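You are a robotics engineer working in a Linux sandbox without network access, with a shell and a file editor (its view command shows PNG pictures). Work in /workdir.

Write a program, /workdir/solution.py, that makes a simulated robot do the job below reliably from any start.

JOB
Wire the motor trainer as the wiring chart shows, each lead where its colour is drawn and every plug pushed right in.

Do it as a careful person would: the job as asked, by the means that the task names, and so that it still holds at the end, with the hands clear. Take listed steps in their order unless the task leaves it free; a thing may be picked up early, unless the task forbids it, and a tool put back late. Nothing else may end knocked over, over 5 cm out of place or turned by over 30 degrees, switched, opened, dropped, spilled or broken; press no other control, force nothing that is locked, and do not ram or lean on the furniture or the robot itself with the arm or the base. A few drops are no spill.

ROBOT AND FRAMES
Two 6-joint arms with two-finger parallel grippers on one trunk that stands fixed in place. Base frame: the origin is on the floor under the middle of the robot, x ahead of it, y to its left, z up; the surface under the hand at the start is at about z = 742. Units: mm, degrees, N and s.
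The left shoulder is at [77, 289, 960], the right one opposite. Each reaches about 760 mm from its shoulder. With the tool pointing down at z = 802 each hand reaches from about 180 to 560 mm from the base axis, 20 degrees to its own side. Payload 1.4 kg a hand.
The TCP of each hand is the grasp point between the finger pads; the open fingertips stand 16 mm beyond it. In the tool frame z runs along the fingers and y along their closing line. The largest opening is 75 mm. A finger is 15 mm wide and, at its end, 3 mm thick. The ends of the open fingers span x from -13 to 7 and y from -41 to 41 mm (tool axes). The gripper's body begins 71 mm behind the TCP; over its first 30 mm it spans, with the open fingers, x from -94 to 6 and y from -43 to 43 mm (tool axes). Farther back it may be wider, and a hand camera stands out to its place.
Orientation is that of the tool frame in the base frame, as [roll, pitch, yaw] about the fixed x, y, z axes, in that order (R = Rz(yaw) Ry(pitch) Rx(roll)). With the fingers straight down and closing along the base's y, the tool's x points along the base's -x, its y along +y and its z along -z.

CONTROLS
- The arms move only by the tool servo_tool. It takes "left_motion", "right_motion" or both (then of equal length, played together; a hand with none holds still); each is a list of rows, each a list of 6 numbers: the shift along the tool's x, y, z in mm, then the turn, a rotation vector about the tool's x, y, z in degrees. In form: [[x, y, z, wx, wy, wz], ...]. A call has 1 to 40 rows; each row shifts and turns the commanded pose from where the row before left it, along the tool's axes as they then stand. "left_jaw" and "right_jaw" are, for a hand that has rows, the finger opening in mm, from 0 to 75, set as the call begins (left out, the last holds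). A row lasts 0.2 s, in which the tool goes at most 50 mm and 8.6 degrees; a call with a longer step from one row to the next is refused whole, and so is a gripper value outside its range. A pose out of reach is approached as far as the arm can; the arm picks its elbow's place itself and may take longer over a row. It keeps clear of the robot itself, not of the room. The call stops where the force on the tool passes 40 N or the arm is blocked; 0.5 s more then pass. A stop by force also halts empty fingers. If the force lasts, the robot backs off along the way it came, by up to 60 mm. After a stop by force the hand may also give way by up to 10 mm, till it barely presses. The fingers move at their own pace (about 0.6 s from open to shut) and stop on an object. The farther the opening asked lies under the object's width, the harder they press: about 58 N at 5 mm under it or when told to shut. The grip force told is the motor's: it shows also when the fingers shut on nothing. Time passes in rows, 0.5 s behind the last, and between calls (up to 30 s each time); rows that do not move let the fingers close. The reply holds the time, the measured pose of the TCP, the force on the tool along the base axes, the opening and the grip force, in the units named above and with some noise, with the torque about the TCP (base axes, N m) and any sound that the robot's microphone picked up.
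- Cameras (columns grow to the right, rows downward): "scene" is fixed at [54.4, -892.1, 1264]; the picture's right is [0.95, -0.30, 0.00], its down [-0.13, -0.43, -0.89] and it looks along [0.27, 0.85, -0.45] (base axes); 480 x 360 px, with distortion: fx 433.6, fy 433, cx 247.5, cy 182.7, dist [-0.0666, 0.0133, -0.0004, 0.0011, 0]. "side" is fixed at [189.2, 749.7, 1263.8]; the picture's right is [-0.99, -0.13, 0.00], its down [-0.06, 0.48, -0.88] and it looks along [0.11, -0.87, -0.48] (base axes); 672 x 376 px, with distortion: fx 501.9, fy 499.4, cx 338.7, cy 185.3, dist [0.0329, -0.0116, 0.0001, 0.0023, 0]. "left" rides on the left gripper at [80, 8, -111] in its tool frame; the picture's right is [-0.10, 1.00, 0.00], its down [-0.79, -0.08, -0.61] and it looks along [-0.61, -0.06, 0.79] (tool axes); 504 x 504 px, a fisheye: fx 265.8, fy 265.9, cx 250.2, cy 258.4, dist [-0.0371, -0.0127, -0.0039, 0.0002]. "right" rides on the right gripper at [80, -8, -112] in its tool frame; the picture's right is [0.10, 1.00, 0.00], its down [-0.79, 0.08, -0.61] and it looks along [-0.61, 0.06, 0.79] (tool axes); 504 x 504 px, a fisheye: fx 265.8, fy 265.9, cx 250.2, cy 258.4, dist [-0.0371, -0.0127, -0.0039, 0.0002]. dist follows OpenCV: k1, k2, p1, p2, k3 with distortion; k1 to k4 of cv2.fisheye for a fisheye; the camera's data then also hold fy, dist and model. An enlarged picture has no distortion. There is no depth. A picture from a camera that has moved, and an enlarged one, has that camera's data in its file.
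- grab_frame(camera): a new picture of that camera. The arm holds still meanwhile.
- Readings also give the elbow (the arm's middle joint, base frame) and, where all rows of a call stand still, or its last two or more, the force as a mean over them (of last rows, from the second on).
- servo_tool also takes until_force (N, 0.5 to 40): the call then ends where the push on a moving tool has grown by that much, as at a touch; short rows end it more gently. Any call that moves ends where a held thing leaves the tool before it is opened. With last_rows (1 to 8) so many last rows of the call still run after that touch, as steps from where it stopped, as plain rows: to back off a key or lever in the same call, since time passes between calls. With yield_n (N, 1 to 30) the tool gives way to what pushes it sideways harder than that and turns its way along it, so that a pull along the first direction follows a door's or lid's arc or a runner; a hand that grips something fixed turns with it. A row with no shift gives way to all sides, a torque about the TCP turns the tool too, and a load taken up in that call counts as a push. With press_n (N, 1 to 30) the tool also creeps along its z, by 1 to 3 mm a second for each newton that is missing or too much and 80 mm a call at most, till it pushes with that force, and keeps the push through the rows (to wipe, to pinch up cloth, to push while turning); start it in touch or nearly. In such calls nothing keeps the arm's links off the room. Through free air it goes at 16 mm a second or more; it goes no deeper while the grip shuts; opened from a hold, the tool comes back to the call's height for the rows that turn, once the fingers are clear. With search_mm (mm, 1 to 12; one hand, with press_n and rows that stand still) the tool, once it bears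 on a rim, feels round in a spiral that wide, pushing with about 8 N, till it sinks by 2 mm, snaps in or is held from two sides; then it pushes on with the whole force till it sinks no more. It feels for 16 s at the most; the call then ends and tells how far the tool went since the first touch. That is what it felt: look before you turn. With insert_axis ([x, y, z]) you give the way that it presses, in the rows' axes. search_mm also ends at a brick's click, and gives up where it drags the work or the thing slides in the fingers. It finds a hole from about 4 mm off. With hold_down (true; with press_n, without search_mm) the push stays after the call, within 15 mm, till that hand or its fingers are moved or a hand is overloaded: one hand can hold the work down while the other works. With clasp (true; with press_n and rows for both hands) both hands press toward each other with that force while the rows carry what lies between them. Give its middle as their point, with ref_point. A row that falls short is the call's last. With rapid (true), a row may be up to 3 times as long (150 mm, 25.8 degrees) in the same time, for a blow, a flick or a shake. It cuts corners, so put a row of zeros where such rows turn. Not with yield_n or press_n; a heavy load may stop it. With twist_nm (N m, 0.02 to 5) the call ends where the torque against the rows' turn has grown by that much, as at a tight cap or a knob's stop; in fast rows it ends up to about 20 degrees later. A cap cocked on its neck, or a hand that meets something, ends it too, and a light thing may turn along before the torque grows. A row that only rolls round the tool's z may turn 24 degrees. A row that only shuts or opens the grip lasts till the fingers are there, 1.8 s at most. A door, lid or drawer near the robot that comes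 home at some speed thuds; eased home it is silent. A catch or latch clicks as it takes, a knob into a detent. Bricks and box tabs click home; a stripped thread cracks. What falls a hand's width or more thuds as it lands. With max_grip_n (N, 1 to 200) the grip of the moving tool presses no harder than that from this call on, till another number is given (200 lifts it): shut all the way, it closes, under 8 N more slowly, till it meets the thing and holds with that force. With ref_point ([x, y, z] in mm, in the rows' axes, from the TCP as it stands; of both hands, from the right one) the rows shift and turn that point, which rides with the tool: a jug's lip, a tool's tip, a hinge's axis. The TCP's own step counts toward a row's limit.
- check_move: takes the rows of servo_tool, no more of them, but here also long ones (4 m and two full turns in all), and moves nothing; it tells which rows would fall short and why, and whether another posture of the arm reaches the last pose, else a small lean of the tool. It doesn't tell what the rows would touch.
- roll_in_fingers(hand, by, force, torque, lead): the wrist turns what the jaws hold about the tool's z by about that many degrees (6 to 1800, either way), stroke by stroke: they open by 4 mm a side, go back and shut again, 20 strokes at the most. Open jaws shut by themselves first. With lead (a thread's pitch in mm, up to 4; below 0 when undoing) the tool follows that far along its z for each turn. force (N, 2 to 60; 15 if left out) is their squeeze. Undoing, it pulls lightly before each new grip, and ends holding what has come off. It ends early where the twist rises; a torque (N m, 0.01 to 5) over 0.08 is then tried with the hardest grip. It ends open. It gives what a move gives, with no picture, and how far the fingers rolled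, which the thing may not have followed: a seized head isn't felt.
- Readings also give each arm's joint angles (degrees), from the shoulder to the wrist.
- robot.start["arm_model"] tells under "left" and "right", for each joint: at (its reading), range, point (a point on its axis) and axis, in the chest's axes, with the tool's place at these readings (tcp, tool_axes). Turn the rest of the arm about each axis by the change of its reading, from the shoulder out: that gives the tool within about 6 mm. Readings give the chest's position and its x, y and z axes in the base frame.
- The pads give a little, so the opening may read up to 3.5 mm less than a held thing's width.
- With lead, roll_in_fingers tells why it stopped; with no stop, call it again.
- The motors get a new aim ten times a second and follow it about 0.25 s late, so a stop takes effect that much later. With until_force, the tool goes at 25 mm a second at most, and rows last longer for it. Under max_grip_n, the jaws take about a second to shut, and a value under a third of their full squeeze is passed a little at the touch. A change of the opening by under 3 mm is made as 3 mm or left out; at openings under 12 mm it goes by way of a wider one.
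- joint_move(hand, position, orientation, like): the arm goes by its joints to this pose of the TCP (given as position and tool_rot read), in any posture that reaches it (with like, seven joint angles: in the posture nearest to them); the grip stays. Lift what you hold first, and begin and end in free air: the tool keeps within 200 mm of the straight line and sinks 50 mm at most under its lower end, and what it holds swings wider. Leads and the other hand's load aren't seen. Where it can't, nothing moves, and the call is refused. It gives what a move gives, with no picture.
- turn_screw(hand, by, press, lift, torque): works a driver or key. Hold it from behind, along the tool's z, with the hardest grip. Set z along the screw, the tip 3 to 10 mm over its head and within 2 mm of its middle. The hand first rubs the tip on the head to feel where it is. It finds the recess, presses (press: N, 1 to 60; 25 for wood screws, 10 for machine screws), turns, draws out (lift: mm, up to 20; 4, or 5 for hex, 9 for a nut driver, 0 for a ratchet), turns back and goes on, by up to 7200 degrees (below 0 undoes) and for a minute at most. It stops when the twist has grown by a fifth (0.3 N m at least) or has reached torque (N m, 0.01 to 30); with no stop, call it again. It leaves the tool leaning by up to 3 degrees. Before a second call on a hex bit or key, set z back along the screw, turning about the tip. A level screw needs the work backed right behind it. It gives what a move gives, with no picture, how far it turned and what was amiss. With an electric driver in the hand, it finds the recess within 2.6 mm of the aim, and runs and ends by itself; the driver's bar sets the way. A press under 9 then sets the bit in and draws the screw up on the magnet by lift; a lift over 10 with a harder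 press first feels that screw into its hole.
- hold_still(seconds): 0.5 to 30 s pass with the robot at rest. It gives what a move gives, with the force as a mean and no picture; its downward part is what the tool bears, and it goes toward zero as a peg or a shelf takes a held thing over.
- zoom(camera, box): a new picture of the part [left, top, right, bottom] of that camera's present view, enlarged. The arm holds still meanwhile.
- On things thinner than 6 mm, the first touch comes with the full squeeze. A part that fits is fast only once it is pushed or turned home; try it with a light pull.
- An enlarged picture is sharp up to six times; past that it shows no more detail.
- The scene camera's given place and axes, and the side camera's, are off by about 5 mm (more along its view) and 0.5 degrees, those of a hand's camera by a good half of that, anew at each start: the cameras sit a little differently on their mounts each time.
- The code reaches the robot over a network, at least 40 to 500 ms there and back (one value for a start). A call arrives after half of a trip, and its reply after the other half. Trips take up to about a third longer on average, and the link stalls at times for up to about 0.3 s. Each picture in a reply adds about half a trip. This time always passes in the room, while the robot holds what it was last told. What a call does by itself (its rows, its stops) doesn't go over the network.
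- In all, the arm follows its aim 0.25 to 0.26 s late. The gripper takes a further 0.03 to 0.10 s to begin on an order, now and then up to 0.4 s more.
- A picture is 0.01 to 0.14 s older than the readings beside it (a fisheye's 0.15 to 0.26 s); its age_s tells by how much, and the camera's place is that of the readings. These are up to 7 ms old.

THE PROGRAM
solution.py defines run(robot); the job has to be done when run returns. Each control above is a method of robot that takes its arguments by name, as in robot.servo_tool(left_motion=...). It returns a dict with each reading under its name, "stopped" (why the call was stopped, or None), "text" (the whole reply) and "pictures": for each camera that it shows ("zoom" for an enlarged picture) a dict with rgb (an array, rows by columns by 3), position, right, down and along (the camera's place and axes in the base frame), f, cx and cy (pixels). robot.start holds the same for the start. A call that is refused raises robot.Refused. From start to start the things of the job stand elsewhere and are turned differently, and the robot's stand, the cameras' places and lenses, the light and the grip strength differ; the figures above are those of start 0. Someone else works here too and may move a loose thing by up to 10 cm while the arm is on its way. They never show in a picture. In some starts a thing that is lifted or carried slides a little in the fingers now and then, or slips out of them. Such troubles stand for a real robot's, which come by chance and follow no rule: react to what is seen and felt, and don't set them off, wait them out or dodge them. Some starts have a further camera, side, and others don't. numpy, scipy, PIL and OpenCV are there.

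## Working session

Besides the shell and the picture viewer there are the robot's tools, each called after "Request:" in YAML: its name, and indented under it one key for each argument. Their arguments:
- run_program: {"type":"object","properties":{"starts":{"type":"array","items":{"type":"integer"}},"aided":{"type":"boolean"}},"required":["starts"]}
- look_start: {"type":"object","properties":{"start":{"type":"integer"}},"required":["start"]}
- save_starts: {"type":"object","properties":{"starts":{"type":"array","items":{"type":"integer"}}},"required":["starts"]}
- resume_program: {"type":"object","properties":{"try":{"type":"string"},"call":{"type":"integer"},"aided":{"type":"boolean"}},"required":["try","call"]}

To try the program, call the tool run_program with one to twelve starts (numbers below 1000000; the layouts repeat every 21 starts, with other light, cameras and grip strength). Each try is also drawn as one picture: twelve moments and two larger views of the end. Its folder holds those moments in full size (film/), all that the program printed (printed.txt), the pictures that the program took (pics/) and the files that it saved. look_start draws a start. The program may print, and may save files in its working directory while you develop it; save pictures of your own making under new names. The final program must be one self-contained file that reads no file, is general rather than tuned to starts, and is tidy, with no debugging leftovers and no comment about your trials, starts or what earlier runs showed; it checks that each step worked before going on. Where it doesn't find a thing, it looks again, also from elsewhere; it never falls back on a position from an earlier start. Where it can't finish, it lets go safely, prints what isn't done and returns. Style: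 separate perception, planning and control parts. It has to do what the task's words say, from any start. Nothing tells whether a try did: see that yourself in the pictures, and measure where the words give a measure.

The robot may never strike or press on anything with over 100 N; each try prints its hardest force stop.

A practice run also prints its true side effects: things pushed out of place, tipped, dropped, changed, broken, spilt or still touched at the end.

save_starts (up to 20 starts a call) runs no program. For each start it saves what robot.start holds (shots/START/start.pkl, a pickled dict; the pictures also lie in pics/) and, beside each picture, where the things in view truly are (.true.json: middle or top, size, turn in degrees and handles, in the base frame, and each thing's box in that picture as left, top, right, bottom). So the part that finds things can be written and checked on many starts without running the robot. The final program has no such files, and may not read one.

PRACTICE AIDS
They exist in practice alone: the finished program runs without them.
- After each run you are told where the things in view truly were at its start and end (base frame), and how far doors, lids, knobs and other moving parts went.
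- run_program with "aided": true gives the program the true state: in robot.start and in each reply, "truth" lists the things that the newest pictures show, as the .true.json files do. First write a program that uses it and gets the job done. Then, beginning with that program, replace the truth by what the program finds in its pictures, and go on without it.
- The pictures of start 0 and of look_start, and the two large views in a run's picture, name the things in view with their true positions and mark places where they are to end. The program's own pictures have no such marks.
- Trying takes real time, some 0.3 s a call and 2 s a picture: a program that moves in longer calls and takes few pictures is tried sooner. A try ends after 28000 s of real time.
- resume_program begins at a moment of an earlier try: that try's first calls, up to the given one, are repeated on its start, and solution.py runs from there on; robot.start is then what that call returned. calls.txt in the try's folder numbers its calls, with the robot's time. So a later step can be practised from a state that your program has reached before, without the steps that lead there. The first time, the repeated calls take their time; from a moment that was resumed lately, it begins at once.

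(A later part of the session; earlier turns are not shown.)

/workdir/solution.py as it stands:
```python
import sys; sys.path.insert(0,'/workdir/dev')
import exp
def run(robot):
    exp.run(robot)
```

```bash
cd /workdir && cp dev/final.py solution.py && ./lg 062 | tail -60 | cut -c1-260; cat dev/exp.py
```

```text
 61 hover [1.9 -1.9 -0.7 -10.4 -0.5 -0. ] 0.5 0.54
 64 hover [3.2 -0.8 -1.1 -9.8 1.2 -0. ] 0.48 0.73
 67 hover [1.3 4.3 -1.9 4.9 5.1 0. ] 0.34 0.79
 68 desc 8 [-2.8 2.5 7. ]
 69 desc 3 [-1.8 2.2 4.9]
 70 desc -2 [0.1 -0.1 4.6]
 71 down [1.8 -0.5 -1.9] [-1.4 -0.1 1. ]
 72 reshut 19.7
 74 shut [0.8 -11. -2.1] 11.5 54.6
 75 == picked orange t=1669 {0: 'red', 4: 'red', 1: 'black', 6: 'black', 2: 'yellow', 8: 'yellow', 3: 'green', 9: 'green', 5: 'blue', 10: 'blue', 11: 'orange'}
 75 PIVOT -48.19 to 20 [50. -134.1 41. ]
 78 loose 11.8 6.8
 79 push 1.5 lag -2.54 [-2.4 2.8 -0.2 -0.3 -0.4 -0.4] [-2.9 -0.2 -0.3]
 80 push 1.04 lag -5.48 [-5.1 1.2 2.2 -0.5 -0.3 -0. ] [1.8 0.4 -1.5]
 81 push 0.06 lag 2.28 [2.7 -0.3 0.9 -0.3 1.4 -0.5] [1.9 0.5 -0.3]
 82 push 0.47 lag 0.73 [1.4 1.2 0.6 -0.2 0.9 0.4] [1.4 -0.1 -1.1]
 87 held -20 -2.48 [4.3 0.2 -20.4] 0.34 [0.1 0.3]
 87 held -4 5.42 [-0.1 0.5 -16.3] 0.45 [0.3 0.2]
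 87 held 12 2.45 [-7.4 -0. -6.5] 0.36 [0.3 0.2]
 87 held 28 31.34 [-6.4 -0.8 -1. ] 0.33 [0.3 0. ]
 87 held 44 43.77 [-11.7 0.3 1. ] 0.52 [0.3 0. ]
 87 held 60 54.1 [-3.4 -1.4 -5.6] 0.4 [0.5 0. ]
 87 holds 5.42 for 18.83 facing 123.65 [-0.1 0.5 -16.3] sure 0.3
 90 held -20 -33.04 [-0.6 0.6 10. ] 0.3 [0.6 0.1]
 90 held -4 1.73 [-0.8 -1.3 8. ] 0.26 [0.4 0. ]
 90 held 12 7.49 [1.1 -1.6 8.6] 0.35 [0.5 0. ]
 90 held 28 13.45 [-0.6 -1.2 10.7] 0.42 [0.1 0. ]
 90 held 44 56.09 [0.2 -0.8 8. ] 0.32 [0.4 0. ]
 90 held 60 56.74 [-3.2 -1.4 -5.9] 0.37 [0.6 0. ]
 90 holds 56.74 for 18.83 facing 23.71 [-3.2 -1.4 -5.9] sure 0.37
 93 held -20 -11.51 [4.5 0.6 -18.6] 0.23 [0.2 0.5]
 93 held -4 5.94 [0.6 -0.3 -13.4] 0.37 [0.2 0.4]
 93 held 12 6.29 [-8.1 -0.7 -1.7] 0.41 [0.4 0.4]
 93 held 28 14.46 [-7. -0.7 -0.1] 0.42 [0. 0.2]
 93 held 44 32.98 [-8.9 -0.9 1.6] 0.34 [0.3 0.2]
 93 held 60 52.66 [-4.7 -1.4 -6.1] 0.37 [0.6 0.2]
 93 holds 5.94 for 18.83 facing -56.28 [0.6 -0.3 -13.4] sure 0.0
 93 ALOFT
 98 lag 6.96 919.06 926.0
 101 held -20 -5.09 [4. -0.9 -19.9] 0.4 [0.1 0.4]
 101 held -4 8.71 [8.2 -0.4 -22.1] 0.38 [0.5 0.4]
 101 held 12 19.76 [2.5 -0.8 -7.3] 0.42 [0.4 0.6]
 101 held 28 19.27 [-4.9 -0.9 2.8] 0.41 [0.4 0.2]
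 101 held 44 46.61 [-3.8 -1.4 2.3] 0.37 [0.2 0. ]
 101 held 60 82.43 [-1.9 -0. -3.5] 0.52 [0.5 0. ]
 101 holds 19.76 for 18.83 facing 93.74 [2.5 -0.8 -7.3] sure 0.42
 101 SETBACK the plug can't be made out in the fingers
 115 lag 4.17 972.84 977.0
 117 mount [-2.8 -1.4 -3. ] [0. -0.4 -0. 0.4]
 117 scan orange [(1.06, ([422., -255.]), -165)]
 118 pitches [(2, 0.53, 0.7), (14, 0.86, 0.76), (23, 0.78, 0.63), (35, 0.71, 0.62), (49, 0.65, 0.51), (59, 0.62, 0.61), (-3, 0.49, 0.27), (11, 0.6, 0.16), (19, 0.65, 0.06), (25, 0.63, 0.11),
 118 fits orange [(([418., -255., 753.]), -163, 14, 0.86)]
 118 TURN right 112.59 4.86 to [479.9 -382.4 764.3]
 121 hover [-0.5 0.1 1.2 -0.6 -0.9 0. ] 0.9 0.98
 122 desc 8 [-1.4 1.3 5.3]
 123 desc 3 [-1.9 0.6 3.1]
 124 desc -2 [-1.3 0.2 5.3]
 125 down [-0. 0.3 -1.8] [-1.2 1.7 2.4]
 127 shut [0.6 0.5 -2.3] 11.0 55.0
 132 END real 551 cpu 46
import harness, prog, pickle
from prog import *
def sweep(h,errand,facing,way,reach=32):
    mouth=shifted(seating_pose(h.room,errand.socket,facing,h.plug),PIN_LENGTH*UP); tip=apply(h.plug,TIP)
    first=shifted(mouth,7*heading(way+90)-14*heading(way))
    h.go(shifted(first,13*UP),mm=8,degrees=3)
    tool,_=h.sighted_pose(); first=first@inverse(tool)@h.pose
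    h.descend(first,tip,(8,4,0))
    h.press(first,-4*UP)
    off=lambda: (apply(h.pose,tip)-apply(first,tip))@rot_z(way)
    prog.note('down',off(),h.force)
    h.play([h.pressing(shifted(first,d*heading(way)),-4*UP+2*heading(way)) for d in np.arange(3,14+reach,4)])
    prog.note('swept',way,off(),h.force,h.gap); h.picture()
    h.go(shifted(h.pose,20*UP),mm=6)
    h.go(shifted(mouth,22*UP),mm=8)
    h.close_up(h.picture(),h.room.socket(errand.socket),35)
def main(R):
    R.start=dict(R.hold_still(seconds=0.5)); R.start['pictures']={h:R.grab_frame(camera=h)['pictures'][h] for h in HANDS}
    job=Job(R)
    job.room.plugged.update({0:'red',4:'red',1:'black',6:'black',2:'yellow',8:'yellow',3:'green',9:'green',5:'blue',10:'blue',11:'orange'})
    job.survey(); prog.checkpoint(job,'surveyed')
    def seat(hand,errand):
        for _ in range(3):
            if plan_facing(job.room,hand.hand,errand,hand.plug) is None: hand.pivot(errand)
            facing=hand.present(errand,[])
            if facing is not None: break
        a=azimuth(job.calibration.panel[:3,0]); prog.checkpoint(job,'present',facing,a)
        for way in (135,225,45,315,180): sweep(hand,errand,facing,a+way)
        raise KeyboardInterrupt
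    job.seat=seat
    try:
        for _ in range(3): job.attempt(job.plug_in,'orange',colour='orange')
    except KeyboardInterrupt: pass
def run(robot):
    prog.run=main
    real=harness.Pk.dump
    class P(harness.Pk):
        def dump(s,job):
            seat=job.__dict__.pop('seat',None); real(s,job)
            if seat: job.seat=seat
    harness.Pk=P
    harness.go(robot)
```

```bash
cd /workdir && wc -l src/*.py && cat src/z_job.py
```

```text
   223 src/a_geometry.py
   319 src/b_panel.py
    65 src/c_chart.py
   393 src/d_plugs.py
   149 src/h_room.py
   312 src/i_plans.py
   126 src/m_arm.py
   391 src/n_skills.py
   181 src/y_search.py
   267 src/z_job.py
  2426 total


# ---------------------------------------------------------------------------------------------
# The job
# ---------------------------------------------------------------------------------------------

class Job(Bench):
    """Wires lead after lead, then checks the whole panel and mends what is amiss."""

    def __init__(self, robot):
        super().__init__(robot)
        self.proud = {}   # the rise of the plugs that are in their sockets but not home
        self.grasps = []  # the poses in which the present plug was tried in vain
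        self.shifts = 0   # how often it was laid down anew
        self.regrips = {socket: [] for socket in range(len(SOCKETS))}  # the ways faced to unplug a plug
        self.drawn = set()  # the leads that were to be drawn into the open by their seated end
        self.fast = set()   # those with a plug that holds too fast to be pulled out
        self.setbacks = 0

    def errand(self, name, colour, sockets, trail):
        """The errand for the socket that is nearest to a hand's side and in its reach, or None."""
        for socket in sorted(sockets, key=lambda socket: HANDS[name] * SOCKETS[socket, 0]):
            errand = Errand(colour, socket, self.tether(colour), trail)
            errand.swing = plan_swing(self.room, name, errand)
            if errand.swing is not None:
                return errand
        return None

    def plug_in(self, colour):
        """Takes one loose plug of a colour to a socket, or first to where it can be handled."""
        plugs = self.find_plugs(colour, (0, 35, -35)[self.setbacks % 3])
        if not plugs:
            raise OutOfSight(f"no loose {colour} plug is in sight")
        drawable = self.tether(colour) is not None and colour not in self.fast
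        if drawable and colour not in self.drawn and self.lies_under(plugs[0], colour):
            raise OutOfReach(f"the {colour} plug lies under another lead")
        names, plans = self.hands_for(plugs[0][:3, 3]), []
        for name, handicap in zip(names, (0, 3)):
            if all(plan.grasp.cost > 6 for plan in plans):
                plans += self.plan_picks(name, plugs, colour, handicap)
        if all(plan.grasp.cost > (7 if colour in self.fast else 12) + 4 * self.shifts for plan in plans):
            if (self.shift(names, plugs, colour, 6 if drawable or colour in self.fast else 10 + 8 * self.shifts)
                    or (not drawable and self.drag(names[0], plugs, colour))):
                return
            if not plans or (drawable and not self.shifts):
                self.shifts += 1
                raise OutOfReach(f"the {colour} plug can't be reached")
        plan = min(plans, key=lambda plan: plan.cost)
        note("  grasp", plan.hand, plan.plug[:3, 3], "jaw", plan.grasp.jaw, "swing", plan.grasp.swing, "cost", plan.grasp.cost, "facing", azimuth(plan.grasp.pose[:3, 1]) - 90)  #dev
        hand = self.use(plan.hand)
        self.grasps.append(plan.grasp.pose)
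        hand.pick(plan.grasp, plan.plug, colour)
        checkpoint(self, "picked", colour)  #dev
        if plan.errand.tether is None and any(
                self.room.elbow_room(plug[:3, 3]) < 45 or not any(plug is other.plug for other in plans)
                for plug in plugs if plug is not plan.plug):
            hand.tow(plan.errand, self.other_plugs(colour))
        self.seat(hand, plan.errand)

    def plan_picks(self, name, plugs, colour, handicap):
        """A hand's ways to take some plugs. The one in the tighter spot is better taken first."""
        plans = []
        for plug in plugs:
            errand = self.errand(name, colour, self.open_sockets(colour), apply(plug, [0, 0, -60]))
            grasp = errand and plan_grasp(self.room, name, plug, errand, self.grasps)
            if grasp:
                cost = handicap + grasp.cost + min(self.room.elbow_room(plug[:3, 3]), 110) / 6
                plans.append(Pick(name, plug, grasp, errand, cost))
        return plans

    def shift(self, names, plugs, colour, most_cost):
        """Lays one of some awkwardly lying plugs down anew; tells whether there was a fair way to."""
        for name, plug in itertools.product(names, plugs):
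            plan = plan_shift(self.room, name, plug, self.tether(colour), self.other_plugs(colour), self.grasps)
            if plan and plan[0].cost < most_cost:
                hand, (grasp, T) = self.use(name), plan
                note("TURN", name, grasp.swing, grasp.cost, "to", T[:3, 3])  #dev
                self.grasps.append(grasp.pose)
                self.shifts += 1
                hand.pick(grasp, plug, colour)
                hand.lay_down(T, self.tether(colour))
                self.last_seen[colour] = [T @ held_plug(grasp.swing)]
                return True
        return False

    def drag(self, name, plugs, colour):
        """Draws a lead into the open by its cable; tells whether there was a way to."""
        hand = self.use(name)
        picture = hand.look(apply(plugs[0], [0, 0, -60]))
        stretches = [stretch for plug in plugs if picture
                     for stretch in trace_cable(picture, plug, colour)[3:-1:2]]
        dump("cable", picture, stretches)  #dev
        grasp = plan_cable_grasp(self.room, name, stretches, self.grasps)
        T = plan_resting(self.room, name, self.tether(colour), self.other_plugs(colour))
        if grasp is None or T is None:
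            return False
        note("DRAG", grasp.pose[:3, 3], grasp.swing, grasp.cost, "to", T[:3, 3])  #dev
        self.grasps.append(grasp.pose)
        self.shifts += 1
        hand.drag_cable(grasp, T, self.tether(colour))
        self.last_seen[colour] = [T]
        return True

    def seat(self, hand, errand):
        """Swings the held plug pin-down, finds its socket with it and pushes it in."""
        tried, misses, pivots = [], 0, 0
        while misses < 2 and pivots < 4:
            if plan_facing(self.room, hand.hand, errand, hand.plug) is None:
                hand.pivot(errand)
            facing = hand.present(errand, tried)
            if facing is None:
                pivots += 1
                continue
            checkpoint(self, "present", errand.colour, errand.socket)  #dev
            mouth = hand.find_socket(errand, facing)
            if mouth is not None and self.drive_home(hand, mouth, errand):
                self.grasps, self.shifts = [], 0
                return
            if mouth is None or errand.retries:
                tried.append(facing)
            misses += mouth is None
            errand.retries += 1
        raise Setback("the pin doesn't find its socket")

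    def drive_home(self, hand, mouth, errand):
        """Pushes a plug in and tells whether it was left there. One that doesn't snap in is lifted out again."""
        socket, colour = errand.socket, errand.colour
        self.room.plugged[socket], self.proud[socket] = colour, 3.0
        hand.push_home(mouth, PUSHES[:5 + errand.retries])
        if not hand.snapped and errand.retries < 4:
            note("UNPLUG")  #dev
            self.pull_out(hand, mouth, socket)
            return False
        hand.let_go()
        rise, shows = hand.inspect(hand.picture(), socket, colour)
        note("  SEATED", colour, socket, "snap", hand.snapped, "rise", rise, shows, true_rise(self.room.socket(socket)))  #dev
        if hand.snapped and (rise is None or rise < HOME_TOLERANCE):
            del self.proud[socket]
        hand.withdraw()
        return True

    def pull_out(self, hand, mouth, socket):
        self.proud[socket] = 3.0
        if not hand.pull_out(mouth):
            self.fast.add(self.room.plugged[socket])
            raise Setback("the plug doesn't come out")
        del self.room.plugged[socket], self.proud[socket]

    def unplug(self, socket):
        """Takes a plug out of its socket; gives the hand that holds it and the errand to seat it again."""
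        colour = self.room.plugged.pop(socket)
        try:
            errands = {name: self.errand(name, colour, [socket],
                                         apply(self.calibration.panel, [-300 * HANDS[name], 0, 0]))
                       for name in self.hands_for(self.room.socket(socket))}
            name = next((name for name in errands if errands[name]), None)
            if name is None:
                raise Setback("the socket is out of reach")
            hand, errand = self.use(name), errands[name]
            mouth = hand.take_standing(errand, self.proud.get(socket, 0.0), self.regrips[socket])
        finally:
            self.room.plugged[socket] = colour
        hand.origin = plan_resting(self.room, name, errand.tether, self.other_plugs(colour))
        self.pull_out(hand, mouth, socket)
        return hand, errand

    def reseat(self, socket):
        """Seats a plug anew that stands out of its socket, as it does with a cable caught under it."""
        note("REPIVOT")  #dev
        hand, errand = self.unplug(socket)
        errand.retries = len(self.regrips[socket])
        self.seat(hand, errand)

    def draw_out(self, colour):
        """Unplugs a lead's seated end, tows its loose end into the open, and seats the first one again."""
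        socket, = set(self.wiring[colour]) & set(self.room.plugged)
        self.drawn.add(colour)
        hand, errand = self.unplug(socket)
        self.last_seen[colour] = []
        hand.tow(errand, self.other_plugs(colour))
        self.seat(hand, errand)

    def check(self, expected):
        """Brings what is known of some sockets up to date with what the pictures show."""
        for socket, rise in self.review(expected, set(self.proud)).items():
            self.room.plugged.pop(socket, None)
            self.proud.pop(socket, None)
            if rise is not None:
                self.room.plugged[socket] = expected[socket]
                if rise > HOME_TOLERANCE:
                    self.proud[socket] = rise

    def attempt(self, step, *arguments, colour=None):
        """Runs a step. After a setback it empties the hands and gives the setback."""
        try:
            step(*arguments)
        except (Setback, ValueError, cv2.error) as trouble:
            self.setbacks += 1
            setback(self, trouble)  #dev
            for hand in self.hands.values():
                hand.empty(self.tether(colour))
            return trouble
        return None

    def mend(self, sockets):
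        """Seats anew those plugs in doubt that a look from several sides doesn't show to be home."""
        doubtful = {socket: self.room.plugged[socket] for socket in sockets if socket in self.proud}
        self.attempt(self.check, doubtful)
        for socket, colour in doubtful.items():
            if socket in self.proud:
                self.attempt(self.reseat, socket, colour=colour)

    def wire_lead(self, colour):
        """Seats a lead's plugs. A second plug that can't be had where it lies is drawn into the open."""
        failures = 0
        for _ in range(7):
            sockets = self.open_sockets(colour)
            if not sockets:
                return
            checkpoint(self, "plug", colour)  #dev
            trouble = self.attempt(self.plug_in, colour, colour=colour)
            failures = failures + 1 if trouble else 0
            if isinstance(trouble, OutOfSight):
                self.attempt(self.check, dict.fromkeys(sockets, colour))
            stuck = isinstance(trouble, OutOfReach) or failures > 1
            if stuck and colour not in self.fast and len(sockets) == len(self.open_sockets(colour)) == 1:
                checkpoint(self, "draw", colour)  #dev
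                self.attempt(self.draw_out, colour)
                failures, sockets = 0, self.wiring[colour]
            self.mend(sockets)

    def wire(self):
        for _ in range(4):
            for colour in self.wiring:
                self.wire_lead(colour)
            checkpoint(self, "review")  #dev
            self.attempt(self.check, dict(self.room.plugged))
            if not self.undone():
                return
            self.mend(self.proud)

    def fault(self, socket):
        """What is amiss with a socket's plug, or None."""
        if socket not in self.room.plugged:
            return "is not in"
        if socket in self.proud:
            return "is not pushed right into"
        return "can't be seen in" if socket in self.unseen else None

    def undone(self):
        if not self.wiring:
            return ["the chart wasn't read, and nothing is wired"]
        return [f"the {colour} plug {self.fault(socket)} {SOCKET_NAMES[socket]}"
                for colour, sockets in self.wiring.items() for socket in sockets if self.fault(socket)]


def run(robot):
    job = Job(robot)
    for _ in range(2):
        if not job.wiring or not all(hand.sightings for hand in job.hands.values()):
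            job.attempt(job.survey)
    job.wire()
    for hand in job.hands.values():
        job.attempt(hand.park)
    note("GIVEUP", job.undone()) if job.undone() else note("DONE")  #dev
    for fault in job.undone():
        print("Not done:", fault)
```

```bash
cd /workdir && cat src/n_skills.py
```

```text
# ---------------------------------------------------------------------------------------------
# Control: what a hand does with a plug
# ---------------------------------------------------------------------------------------------

FIRM_GRIP, CABLE_GRIP, LOOSE_GRIP = 200, 15, 4
FULL_HOLD = 10.55  # the pads shut farther on a plug that they hold only by a corner
PUSHES = [(16, 0), (17, 0.5), (17, 0.9), (20, 0.9), (23, 0.9), (26, 0.9), (30, 0.6), (34, 0)]  # N, rocking N m
TAUT_LEAD = 15.0  # the pull at which a carrying move ends; the joints' friction alone shows as up to 11 N
CAUGHT_LAG = 17.0  # a free hand trails its command by less
TRAINER_EDGE_WEIGHT = 17.0  # the pull at an outer socket that begins to lift the trainer
CROSSING_HEIGHT = PANEL_Z + 185  # over the loops of the seated leads


class Hand(Arm):
    """An arm that travels round things, and picks, pivots and seats plugs."""

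    def __init__(self, robot, room, hand):
        super().__init__(robot, room, hand)
        self.plug = None    # the held plug's pose in the tool frame
        self.origin = None  # a pose in which it can be put back on the table
        self.in_socket = False
        self.views = []

    def travel(self, goal, height=CROSSING_HEIGHT, jaw=None, **options):
        """Rises, crosses and comes down. The fingers open only once they are out of the cables."""
        way = self.room.route(self.hand, self.pose, goal, max(self.gap, jaw or 0), height)
        if way is None:
            raise Setback("there is no free way")
        if jaw is not None and jaw > self.gap + 10 and self.pose[2, 3] < CROSSING_HEIGHT - 50:
            self.go(way.pop(0), **options)
        self.go(*way, jaw=jaw, **options)

    def carry(self, goal, tether, low=False, wary=False):
        """Travels with a plug, and where its lead may come taut only as long as that is slack.

        So it may on a way from the lead's seated end, and when the lead lay among the seated ones.
        """
        wary |= self.origin is not None and self.room.over_panel(self.origin[:3, 3])
        if tether is not None:
            wary |= norm(goal[:3, 3] - tether) > max(150, norm(self.pose[:3, 3] - tether) + 20)
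        heights = goal[2, 3] if low else [carrying_height(T[:3, 3], tether) for T in (self.pose, goal)]
        self.travel(goal, heights, mm=20, **({"until_force": TAUT_LEAD} if wary else {}))

    def stays_off_trainer(self, goal):
        return self.room.distance(np.linspace(self.pose[:3, 3], goal[:3, 3], 12)).min() > 25

    def among_leads(self, T):
        """Whether the camera, with the tool at a pose, could hook a seated lead."""
        camera = apply(T, self.calibration.mount[self.hand][:3, 3])
        return bool(self.room.plugged) and self.room.over_panel(camera) and T[2, 3] < CROSSING_HEIGHT - 50

    def park(self):
        if norm(self.pose[:3, 3] - parking_pose(self.hand)[:3, 3]) > 40:
            self.travel(parking_pose(self.hand))

    def look(self, target, **view):
        """A picture of a target, or None if there is no way to get one."""
        T = plan_view(self.room, self.hand, target, **view)
        if T is None or self.room.route(self.hand, self.pose, T, 75, CROSSING_HEIGHT) is None:
            return None
        self.travel(T, jaw=75)
        return self.view()

    def view(self):
        """A picture with open fingers. The first few of these also tell where the camera sits."""
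        picture = self.picture()
        if len(self.views) < 9:
            self.views.append(picture)
            mount = measure_mount(self.views, self.calibration.read_mount[self.hand])
            if mount is not None and len(self.views) > 4:
                self.calibration.move_mount(self.hand, mount)
        return picture

    def sighted_pose(self):
        """The tool's true pose as a new picture shows it, and that picture."""
        wide = self.picture()
        return wide.pose @ inverse(self.calibration.mount[self.hand]), wide

    def check_hold(self):
        if not 8.5 < self.gap < 15:
            raise Setback("the plug isn't between the fingers")

    def last_look(self, grasp, plug, colour):
        """How far a plug lies from where it was seen. Its cable may hide it from one place."""
        shows = False
        self.travel(grasp.hover, jaw=grasp.jaw)
        for aside in ([0, 0, 0], [0, 12, -12], [0, -12, -12]):
            if any(aside):
                self.go(grasp.hover @ pose(np.eye(3), aside))
            close = self.close_up(self.picture(), plug[:3, 3], 35)
            fit = find_plug_near(close, plug, colour)
            note("  hover", pose_step(inverse(plug) @ fit.plug), fit.body, presence(close, plug, colour))  #dev
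            if fit.body >= 0.55:
                return fit.plug[:3, 3] - plug[:3, 3]
            shows |= presence(close, plug, colour) > 0.2
        if not shows:
            raise Setback("the plug isn't where it was seen")
        return np.zeros(3)

    def pick(self, grasp, plug, colour):
        T = shifted(grasp.pose, self.last_look(grasp, plug, colour))
        self.go(shifted(T, 14 * UP), mm=10)
        self.descend(T, PINCH, (8, 3, -2))
        note("  down", apply(self.pose, PINCH) - apply(T, PINCH), self.force)  #dev
        self.grip(0, LOOSE_GRIP, rows=10)
        if self.gap > 13.3:
            note("  reshut", self.gap)  #dev
            self.play([shifted(self.command, 3 * UP)] * 4, jaw=min(self.gap + 7, 75))
        self.grip(0, FIRM_GRIP, rows=3)
        note("  shut", apply(self.pose, PINCH) - apply(T, PINCH), self.gap, self.squeeze)  #dev
        if self.gap < FULL_HOLD:  #dev
            self.close_up(self.picture(), apply(self.pose, PINCH), 40)  #dev
        if 7 < self.gap < FULL_HOLD:
            self.grip(RELEASE_JAW, rows=3)
            self.play([shifted(self.command, 3 * plug[:3, 2] - 2.5 * UP)] * 2)
            self.grip(0, LOOSE_GRIP, rows=10)
            self.grip(0, FIRM_GRIP, rows=3)
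            note("  REGRIP", apply(self.pose, PINCH) - apply(T, PINCH), self.gap)  #dev
        self.plug = held_plug(grasp.swing)
        self.check_hold()
        self.origin = T
        self.go(shifted(T, 45 * UP), mm=12)
        self.check_hold()

    def drag_cable(self, grasp, T, tether):
        """Pinches a lying cable, and sets it down at another pose with its plugs trailing."""
        self.travel(grasp.hover, jaw=grasp.jaw)
        self.descend(grasp.pose, PINCH, (16, 8, 3, -2, -3))
        self.grip(0, CABLE_GRIP, rows=8)
        self.go(shifted(grasp.pose, 35 * UP), mm=12)
        note("  cable", self.gap, self.squeeze)  #dev
        if self.gap < 0.5:
            raise Setback("the cable isn't between the fingers")
        self.lay_down(T, tether)

    def lay_down(self, T, tether):
        self.carry(shifted(T, 25 * UP), tether, wary=True)
        self.go(T, mm=6)
        self.let_go()

    def let_go(self):
        self.grip(max(RELEASE_JAW, min(self.gap + 10, 75)), rows=3)
        self.plug, self.origin, self.in_socket = None, None, False
        self.go(shifted(self.pose, 45 * UP), mm=12)

    def rises_freely(self, T, height):
        """Rises from a pose to a height in steps; tells whether nothing held the hand back."""
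        for step in path(self.hand, [T, self.room.above(self.hand, T, height, RELEASE_JAW)], 15, 8):
            if self.lag > CAUGHT_LAG:
                break
            self.play(blend(self.hand, self.command, self.calibration.reading_for(self.hand, step), 16, 4))
        note("  lag", self.lag, self.pose[2, 3], height)  #dev
        return self.lag < CAUGHT_LAG

    def withdraw(self, height=CROSSING_HEIGHT):
        """Rises out of the seated leads. If one has caught on the hand, that comes back down to shed it."""
        start = shifted(self.pose, -3 * UP)
        if self.rises_freely(self.pose, height):
            return
        for way in plan_escapes(self.room, self.hand, start):
            note("CAUGHT", len(way), pose_step(inverse(start) @ way[-1]))  #dev
            with contextlib.suppress(Setback):
                self.go(start, *way, mm=10, degrees=5, jaw=HOLD_JAW + 4 if self.plug is None else None,
                        until_force=TAUT_LEAD)
                if self.rises_freely(way[-1], height):
                    return
        raise Setback("a lead has caught on the hand")

    def empty(self, tether):
        """Puts a held plug back where it was picked up; one that is in a socket stays there."""
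        with contextlib.suppress(Setback):
            if self.origin is not None and not self.in_socket:
                self.grip(0, FIRM_GRIP, rows=2)
                self.check_hold()
                place = apply(self.origin, PINCH) - PLUG_RADIUS * UP
                self.lay_down(laying_pose(self.origin[:3, :3], self.plug, place), tether)
        with contextlib.suppress(Setback):
            if self.plug is not None or self.gap < HOLD_JAW:
                self.let_go()
            if self.among_leads(self.pose):
                self.withdraw()

    def tow(self, errand, others):
        """Lifts the held plug's lead off the table and lays its other end down in the open, unless it snags."""
        way = plan_towing(self.room, self.hand, self.pose, errand, others)
        note("TOW", way and apply(inverse(self.calibration.panel), way[0][:3, 3]), way and way[0][:3, 3])  #dev
        if way:
            errand.trail = np.r_[way[0][:2, 3], TABLE_Z + PLUG_RADIUS]
            with contextlib.suppress(Setback):
                self.travel(way[0], (CARRYING_HEIGHT, way[0][2, 3]), mm=20, until_force=TAUT_LEAD + 2)
                self.play([self.command] * 10)
                self.go(*way[1:], mm=10)
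            self.picture()  #dev
            self.check_hold()

    def pressing(self, goal, force, moment=(0, 0, 0)):
        """The command that sets the joints so far past a goal that the plug's tip pushes with a force."""
        read = self.calibration.reading_for(self.hand, goal)
        q, force = joints_for(self.hand, read), read[:3, :3] @ goal[:3, :3].T @ force
        return forward(self.hand, q + joint_give(self.hand, q, apply(self.plug, TIP), force, moment))

    def press(self, goal, force, rocking=0.0):
        """Pushes with the plug; a moment that rocks it all round frees a pin that binds askew."""
        commands = blend(self.hand, self.command, self.pressing(goal, force), 4, 3)
        if rocking:
            round_about = [self.pressing(goal, force, rocking * heading(a)) for a in range(0, 361, 40)]
            commands += round_about + commands[-1:]
        return self.play(commands + commands[-1:])

    def pivot(self, errand):
        """Swings the held plug pin-down against a wall of the trainer, in a loose grip.

        A camera that has to go among the seated leads comes down on them from above.
        """
        plan = plan_pivot(self.room, self.hand, self.pose, self.plug, errand)
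        if plan is None:
            raise Setback("no wall is in reach")
        note("PIVOT", swing_of(self.plug), "to", errand.swing, apply(inverse(self.calibration.panel), plan.away[:3, 3]))  #dev
        among_leads = self.among_leads(plan.near[0])
        if among_leads:
            self.carry(self.room.above(self.hand, plan.near[0], CROSSING_HEIGHT - 45, HOLD_JAW), errand.tether)
            self.go(*plan.near, mm=10)
        else:
            self.carry(plan.near[0], errand.tether, low=self.stays_off_trainer(plan.near[0]))
            self.go(plan.near[1], mm=10)
        self.grip(0, LOOSE_GRIP, rows=2)
        note("  loose", self.gap, self.squeeze)  #dev
        push = 1.5
        for stage in plan.along:
            for _ in range(3):
                self.check_hold()
                self.press(stage, push * plan.inward)
                lag = (apply(stage, PINCH) - apply(self.pose, PINCH)) @ plan.inward
                note("    push", push, "lag", lag, pose_step(inverse(stage) @ self.pose), self.force)  #dev
                push = np.clip(push + 0.18 * lag, 0, 4.5 if lag < 6 else 7)
                if lag < 3:
                    break
        self.grip(0, FIRM_GRIP, rows=3)
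        self.go(plan.away, mm=8)
        self.check_hold()
        short = np.sign(errand.swing - swing_of(self.plug)) * np.clip(1.6 * lag, -5, 50)
        self.plug = held_plug(errand.swing - short, slide_of(self.plug))
        if among_leads:
            self.withdraw(CARRYING_HEIGHT)

    def present(self, errand, tried):
        """Brings the held plug over its socket and measures how it sits.

        Gives the way to face, or None if the plug has to be swung again. Where a picture leaves a
        doubt, another is taken against another background, and a last one above the cables.
        """
        context(socket=errand.socket, colour=errand.colour, hand=self.hand, calibration=self.calibration)  #dev
        pictures, tried = [], list(tried)
        for enough, aloft in ((0.8, False), (0.7, False), (0.55, False), (0.65, True)):
            facing = plan_facing(self.room, self.hand, errand, self.plug, tried)
            if facing is None:
                return None
            T = shifted(seating_pose(self.room, errand.socket, facing, self.plug), (PIN_LENGTH + 18) * UP)
            if aloft:
                note("ALOFT")  #dev
                T, pictures = shifted(T, 65 * UP), []
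                self.withdraw(T[2, 3])
            self.carry(shifted(T, errand.sidestep(facing)), errand.tether, low=bool(pictures))
            self.check_hold()
            tool, wide = self.sighted_pose()
            pictures.append(self.close_up(wide, apply(tool @ self.plug, [0, 0, 12]), 30).in_frame(tool))
            dump("held", pictures[-1], tool, self.plug)  #dev
            plug, sure = find_held_plug(pictures, errand.colour)
            note("  holds", swing_of(plug), "for", swing_of(self.plug), "facing", facing, apply(inverse(plug), PINCH), "sure", sure)  #dev
            if sure >= enough:
                self.plug = plug
                pin_down = swing_of(plug) > SEATING_SWINGS[0]
                if pin_down and can_seat(self.room, self.hand, errand.socket, facing, plug):
                    return facing
            else:
                tried.append(facing)
        if sure < enough:
            raise Setback("the plug can't be made out in the fingers")
        return None

    def find_socket(self, errand, facing):
        """Feels for the socket with the pin; gives the pose that has the tip at its mouth, or None."""
        self.snapped, astray, aside = False, 0, errand.sidestep(facing)
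        for ahead in (0, 0, 1.2, -1.2, 2.4, -2.4):
            self.check_hold()
            tip = apply(self.plug, TIP)
            aim = shifted(seating_pose(self.room, errand.socket, facing, self.plug),
                          ahead * heading(facing) + PIN_LENGTH * UP)
            self.go(shifted(aim, aside + 13 * UP), mm=8, degrees=3)
            tool, _ = self.sighted_pose()
            note("  line", ahead, pose_step(inverse(self.pose) @ tool))  #dev
            mouth = aim @ inverse(tool) @ self.pose
            self.descend(shifted(mouth, aside), tip, (8, 5))
            self.descend(mouth, tip, (5, 5, 4, 2.5, 0, -3.5) if aside.any() else (2.5, 0, -3.5))
            self.press(shifted(mouth, -7 * UP), -4 * UP)
            if self.depth(mouth) > 2.5:
                self.press(shifted(mouth, -14 * UP), -10 * UP)
                if self.depth(mouth) > 6.5 or self.snapped:
                    self.in_socket = True
                    return mouth
            astray += not self.learn_from_miss(errand.socket)
            self.go(shifted(mouth, 8 * UP), mm=6)
            aside = np.zeros(3)
            if astray == 2:
                break
        return None

    def learn_from_miss(self, socket):
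        """Corrects the held plug's distance from the camera, as its tip now rests on the panel.

        Tells whether the arm got near the socket at all.
        """
        tool, wide = self.sighted_pose()
        tip = apply(tool @ self.plug, TIP)
        note("  MISSED", apply(inverse(self.calibration.panel), tip) - SOCKETS[socket])  #dev
        dump("miss", self.close_up(wide, apply(tool @ self.plug, [0, 0, 14]), 28).in_frame(tool), tool, self.plug)  #dev
        sight, too_low = tip - wide.pose[:3, 3], PANEL_Z + 0.6 - tip[2]
        near = norm((tip - self.room.socket(socket))[:2]) < 5
        if near and abs(too_low) < 4:
            correction = np.clip(0.6 * too_low, -1.5, 1.5) * sight / sight[2]
            self.plug = inverse(tool) @ shifted(tool @ self.plug, correction)
        return near

    def depth(self, mouth):
        """How far the plug's tip is under the panel."""
        tip = apply(self.plug, TIP)
        note("    tip", apply(self.pose, tip) - apply(mouth, tip), self.force, (joints_for(self.hand, self.command) - joints_for(self.hand, self.read)).round(), self.reply.get("heard"))  #dev
        return (apply(mouth, tip) - apply(self.pose, tip))[2]

    def push_home(self, mouth, pushes):
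        """Pushes harder and harder till the plug is heard to snap in, follows that up, and eases off."""
        home = shifted(mouth, -PIN_LENGTH * UP)
        push = push_direction(self.hand, home, self.plug)
        note("    lean", push)  #dev
        for force, rocking in pushes:
            played = self.press(home, force * push, rocking)
            self.depth(mouth)  #dev
            if self.snapped or not played:
                break
        if not (self.snapped and played):
            self.press(self.pose, 0 * UP)  # the snap may come as late as this
        if self.snapped and played:
            self.press(home, (force + 2) * push)
            self.press(self.pose, 0 * UP)

    def take_standing(self, errand, rise, tried):
        """Grips a plug that stands in a socket, facing a new way; gives the pose that has its tip at the mouth."""
        plug = held_plug(errand.swing)
        facing = plan_facing(self.room, self.hand, errand, plug, tried)
        if facing is None:
            raise Setback("the socket is out of reach")
        tried.append(facing)
        over = shifted(seating_pose(self.room, errand.socket, facing, plug), (rise + 32) * UP)
        self.travel(over, jaw=RELEASE_JAW)
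        tool, _ = self.sighted_pose()
        home = seating_pose(self.room, errand.socket, facing, plug) @ inverse(tool) @ self.pose
        self.descend(home, PINCH, rise + np.array([22, 12, 5, 0]))
        self.grip(0, FIRM_GRIP, rows=5)
        self.plug, self.in_socket = plug, True
        self.check_hold()
        return shifted(home, PIN_LENGTH * UP)

    def pull_out(self, mouth):
        """Draws the gripped plug straight out of its socket, rocking it as it goes; tells whether it came.

        A plug that rises but still holds the hand back is lifting the trainer, which is set down again.
        """
        self.popped = False
        for force in (7, 10, 13, 16, 20, 25, 32):
            self.press(self.pose, force * UP, 0.5)
            self.check_hold()
            risen = self.depth(mouth) < PIN_LENGTH - 8
            if self.popped or (risen and self.lag < CAUGHT_LAG):
                note("  pulled", force, self.lag)  #dev
                self.go(shifted(mouth, 25 * UP), mm=6)
                self.check_hold()
                self.in_socket = False
                return True
            if risen and force > TRAINER_EDGE_WEIGHT:
                break
        note("  FAST", force, self.lag)  #dev
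        self.push_home(mouth, PUSHES[:1])
        return False

    def inspect(self, wide, socket, colour):
        """From a picture just taken: how far a plug stands out, or None, and whether it shows at all."""
        close = self.close_up(wide, self.room.socket(socket) + 17 * UP, 30).in_frame(self.calibration.panel)
        dump("rise", close, socket, colour)  #dev
        return measure_rise(close, socket, colour), presence(close, standing_plug(socket, 3), colour) > 0.4
```

```bash
cd /workdir && cat src/m_arm.py; cat src/i_plans.py | sed -n 1,140p
```

```text
# ---------------------------------------------------------------------------------------------
# Control: one arm
# ---------------------------------------------------------------------------------------------

class Setback(Exception):
    """A step didn't work out; the job looks again and goes on from what it then sees."""


class OutOfReach(Setback):
    """A loose plug lies where it can't be grasped."""


class OutOfSight(OutOfReach):
    """A loose plug isn't found."""


class Arm:
    """Moves one arm by true poses and takes its pictures."""

    def __init__(self, robot, room, hand):
        self.robot, self.room, self.calibration, self.hand = robot, room, room.calibration, hand
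        self.reply = robot.start
        self.command = read_pose(robot.start, hand)
        self.sightings = 0  # pictures in which the panel was made out
        self.greys = []
        self.snapped = False  # whether a plug was heard to snap in
        self.popped = False   # or to pop out

    @property
    def read(self):
        return read_pose(self.reply, self.hand)

    @property
    def pose(self):
        return self.calibration.true(self.hand, self.read)

    @property
    def gap(self):
        return self.reply[self.hand + "_finger_gap"]

    @property
    def lag(self):
        """How far the tool is under its commanded place."""
        return self.command[2, 3] - self.read[2, 3]

    squeeze = property(lambda self: self.reply[self.hand + "_finger_force"])  #dev
    force = property(lambda self: np.array(self.reply.get(self.hand + "_mean force", self.reply[self.hand + "_force"])))  #dev
    def play(self, commands, jaw=None, **options):
        """Commands a pose for each row; tells whether all of them were played."""
        if jaw is not None:
            options[self.hand + "_jaw"] = jaw
        commands = path(self.hand, [self.command] + [in_range(self.hand, T) for T in commands], 45, 8)
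        for first in range(0, len(commands), 40):
            part = [self.command, *commands[first:first + 40]]
            rows = [pose_step(inverse(a) @ b).tolist() for a, b in zip(part, part[1:])]
            try:
                self.reply = self.robot.servo_tool(**{self.hand + "_motion": rows}, **options)
            except self.robot.Refused as refusal:
                raise Setback(f"a move was refused: {refusal}") from refusal
            self.snapped |= "snap" in str(self.reply.get("heard"))
            self.popped |= "pop" in str(self.reply.get("heard"))
            self.command = part[-1]
            if self.reply["stopped"] or "out of reach" in self.reply["text"]:
                self.command = self.last_command(part)
                note("STOP", self.hand, self.reply["stopped"], self.force, pose_step(inverse(self.read) @ self.command))  #dev
                return False
        return True

    def last_command(self, commands):
        """What the arm still aims at after a call that ended early: where it is, or how far a row could go."""
        short = re.search(r"\(row (\d+):.*?short by ([\d.]+) mm", self.reply["text"])
        if self.reply["stopped"] or not short:
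            return self.read
        before, after = commands[int(short[1]) - 1], commands[int(short[1])]
        step = pose_step(inverse(before) @ after)
        return before @ step_pose(step * max(0.0, 1 - float(short[2]) / max(norm(step[:3]), 1.0)))

    def go(self, *goals, mm=30, degrees=6, **options):
        legs = [self.command] + [self.calibration.reading_for(self.hand, goal) for goal in goals]
        if not self.play(path(self.hand, legs, mm, degrees), **options):
            raise Setback("the arm met something on its way")

    def descend(self, goal, point, heights):
        """Comes straight down over a goal, and works off the joints' friction on the way."""
        for height in heights:
            wanted = self.calibration.reading_for(self.hand, shifted(goal, height * UP))
            error = apply(wanted, point) - apply(self.read, point)
            note("      desc", height, -error)  #dev
            step = shifted(self.command, error * [0.7, 0.7, 1])
            if norm(error) > 30 or not self.play(blend(self.hand, self.command, step, 6, 3)):
                raise Setback("the arm is held back")

    def grip(self, opening, force=None, rows=4):
        options = {} if force is None else {"max_grip_n": force}
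        self.play([self.command] * rows, jaw=opening, **options)

    def picture(self):
        """A new picture; where it shows the panel, it also sharpens the calibration."""
        calibration = self.calibration
        picture = Picture(self.robot.grab_frame(camera=self.hand)["pictures"][self.hand])
        guess = inverse(calibration.panel) @ calibration.camera(self.hand, picture)
        seen = find_panel(picture, guess, 0.65 - 0.037 * len(self.room.plugged))
        picture.fixed = seen is not None and calibration.update(self.hand, picture, *seen)
        if picture.fixed:
            self.sightings += 1
            greys = socket_grey(picture, seen[0])
            note("  grey", len(greys), np.median(greys, 0) if len(greys) else None)  #dev
            if len(greys) >= 8 and len(self.greys) < 8:
                self.greys.append(np.median(greys, 0))
        if self.greys:
            picture.neutral = np.median(self.greys, 0)
        picture.pose = calibration.camera(self.hand, picture)
        if picture.fixed and np.sqrt(np.trace(seen[1][:3, :3])) < 0.8:
            picture.pose = calibration.panel @ seen[0]
        return picture

    def close_up(self, wide, place, radius):
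        """An enlarged picture of a place that a picture just taken shows."""
        half = max(42, radius * wide.focal[0] / norm(place - wide.pose[:3, 3]))
        x, y = np.clip(wide.project(place), half, np.array(wide.rgb.shape[1::-1]) - half)
        box = [int(v) for v in (x - half, y - half, x + half, y + half)]
        picture = Picture(self.robot.zoom(camera=self.hand, box=box)["pictures"]["zoom"], wide.neutral)
        picture.pose = wide.pose @ inverse(wide.read) @ picture.read
        return picture


# ---------------------------------------------------------------------------------------------
# Planning: views, grasps, pivots and insertions
# ---------------------------------------------------------------------------------------------

GRASP_JAW, HOLD_JAW, RELEASE_JAW = 28.0, 12.0, 26.0
LEAD_REACH = 195.0   # the farthest that a held plug is taken from its lead's other socket
CARRYING_HEIGHT = PANEL_Z + 100  # any higher, and a lead's loose end is dragged up against the trainer
PIVOT_DEPTH = 18.0   # of the pin's tip under the wall's top edge
PIVOT_SLANT = 18.0   # of the plug at the wall, with only its pin touching
PIVOT_LOSS = {1: 7.0, -1: 10.0}  # of a swing that is raised or lowered, as the pads spring back
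SEATING_SWINGS = (5.0, 45.0)
SWING_COSTS = {-72: 4.5, -50: 1, -42: 1, -20: 4, 50: 4, 68: 3.5, 80: 2.5, 88: 2.5, 96: 4.5}


@dataclass
class Errand:
    """One plug's way into a socket.

    tether is the place of its lead's other plug once that is seated, trail a place toward which
    its cable trails, swing the way in which it is best held, and retries how often it has failed
    to go home.
    """
    colour: str
    socket: int
    tether: np.ndarray
    trail: np.ndarray
    swing: float = None
    retries: int = 0

    def sidestep(self, facing):
        """Where the plug comes down. A retry begins beside the socket, to pass a cable that arches over it."""
        return 20.0 * bool(self.retries) * heading(facing + (270, 0, 90, 180)[self.retries % 4])


def cheapest(options, is_possible):
    """The first possible plan of (cost, plan) pairs, by rising cost."""
    return next((plan for _, plan in sorted(options, key=lambda o: o[0]) if is_possible(plan)), None)


def outward(hand, place):
    return azimuth(place - shoulder(hand))


def plan_view(room, hand, target, facing=None, steepness=22, distance=280):
    """A pose that sees a target about as asked, or as near to that as the room allows."""
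    facing = outward(hand, target) if facing is None else facing
    options = [(abs(turn) / 30 + abs(lean) / 10 + farther / 50,
                viewpoint(room.calibration, hand, target, facing + turn, steepness + lean, distance + farther))
               for turn in (0, -30, 30, -60, 60, -90, 90) for lean in (0, -10, -20, -30, 10, 20, 30)
               for farther in (0, 40, 80)]

    def over_cables(T):
        near = any(norm(T[:2, 3] - room.socket(socket)[:2]) < 150 for socket in room.plugged)
        return T[2, 3] > PANEL_Z + (145 if near else 70)

    return cheapest(options,
                    lambda T: over_cables(T) and room.reaches(hand, T, 6) and room.clearance(hand, T, 75) > 22)


@dataclass
class Grasp:
    """The tool's pose and opening round a plug, the swing with which it will be held, and the room it asks for."""
    pose: np.ndarray
    jaw: float
    swing: float
    margin: float
    cost: float

    @property
    def hover(self):
        return shifted(self.pose, 35 * UP)


@dataclass
class Pick:
    """Which hand takes which plug, how and where to."""
    hand: str
    plug: np.ndarray
    grasp: Grasp
    errand: Errand
    cost: float


def grasps_of(plug, tried):
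    """Grasps across a plug's rear half; the shutting fingers square a plug that lies askew."""
    tried = [T for T in tried if norm(T[:3, 3] - plug[:3, 3]) < 35]
    slope = max(0.0, -plug[2, 2] - 0.1)  # a rear end that its cable holds up sinks under the hand
    for turn, tilt, spin in itertools.product(np.arange(0, 360, 7.5), range(42, -25, -6), range(-21, 22, 7)):
        R = rot_z(azimuth(plug[:3, 2]) + turn) @ rot_x(spin) @ rot_y(180 - tilt)
        axis = plug[:3, 2] @ R
        askew = abs(axis[1])
        if askew < 0.8:
            behind = PINCH_BEHIND_MIDDLE - 1 + min(3.0, 2.5 * (axis[0] > 0) + 4 * max(0.0, slope - 0.1))
            place = apply(plug, [0, 0, 10 * askew - behind]) + UP * (9 * abs(sin(spin)) - min(2.0, 12 * slope))
            cost = (askew * 5) ** 2 + (spin / 9) ** 2 + abs(tilt - 30) / 100 + max(0, -tilt) / 8
            cost += sum(max(0, 4 - 8 * np.linalg.norm(R - T[:3, :3])) for T in tried)
            for narrower, margin, risk in ((0, 2.5, 0), (7, 2.5, 2.3), (7, -1.0, 7)):
                yield Grasp(pose(R, place - R @ PINCH), GRASP_JAW - narrower + 22 * askew,
                            atan2(axis[0], axis[2]), margin, cost + risk)


def can_grasp(room, hand, grasp):
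    return all(room.clearance(hand, T, grasp.jaw) > grasp.margin and room.reaches(hand, T)
               for T in (grasp.pose, grasp.hover))


def plan_grasp(room, hand, plug, errand, tried):
    """A grasp in which the plug can be seated, or from which it can be swung pin-down."""

    @functools.cache
    def leads_on(swing):
        return bool(plan_facing(room, hand, errand, held_plug(swing)) is not None
                    or plan_pivot(room, hand, plug, held_plug(swing), errand))

    grasps = [grasp for grasp in grasps_of(plug, tried) if min(SWING_COSTS) < grasp.swing < max(SWING_COSTS)]
    for grasp in grasps:
        grasp.cost += np.interp(grasp.swing, list(SWING_COSTS), list(SWING_COSTS.values()))
    return cheapest([(grasp.cost, grasp) for grasp in grasps],
                    lambda grasp: can_grasp(room, hand, grasp) and leads_on(4 * round(grasp.swing / 4)))


def crowding(room, T, camera, target):
    """A cost for standing plugs and their cables being near the hand or in its line of sight."""
    if not room.plugged:
        return 0.0
    local = inverse(room.calibration.panel) @ T
    posts = np.array([SOCKETS[s] + z * UP for s in room.plugged for z in (10, 30, 50, 70)])
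    eye, target = apply(local, camera[:3, 3]), apply(inverse(room.calibration.panel), target)
    sight = target + np.linspace(0, 0.8, 16)[:, None] * (eye - target)
    balls = np.vstack([FINGER_BALLS, BODY_BALLS])
    near = (norm(apply(local, balls[:, :3])[:, None] - posts) - balls[:, 3:]).min()
    return max(0.0, 22 - norm(sight[:, None] - posts).min()) / 4 + max(0.0, 32 - near) / 8


def seating_pose(room, socket, facing, plug):
    """The tool's pose that holds a plug upright and home in a socket."""
    home = apply(room.calibration.panel, standing_plug(socket)[:3, 3])
    return pose(rot_z(facing) @ rot_y(180), home) @ inverse(plug)
```

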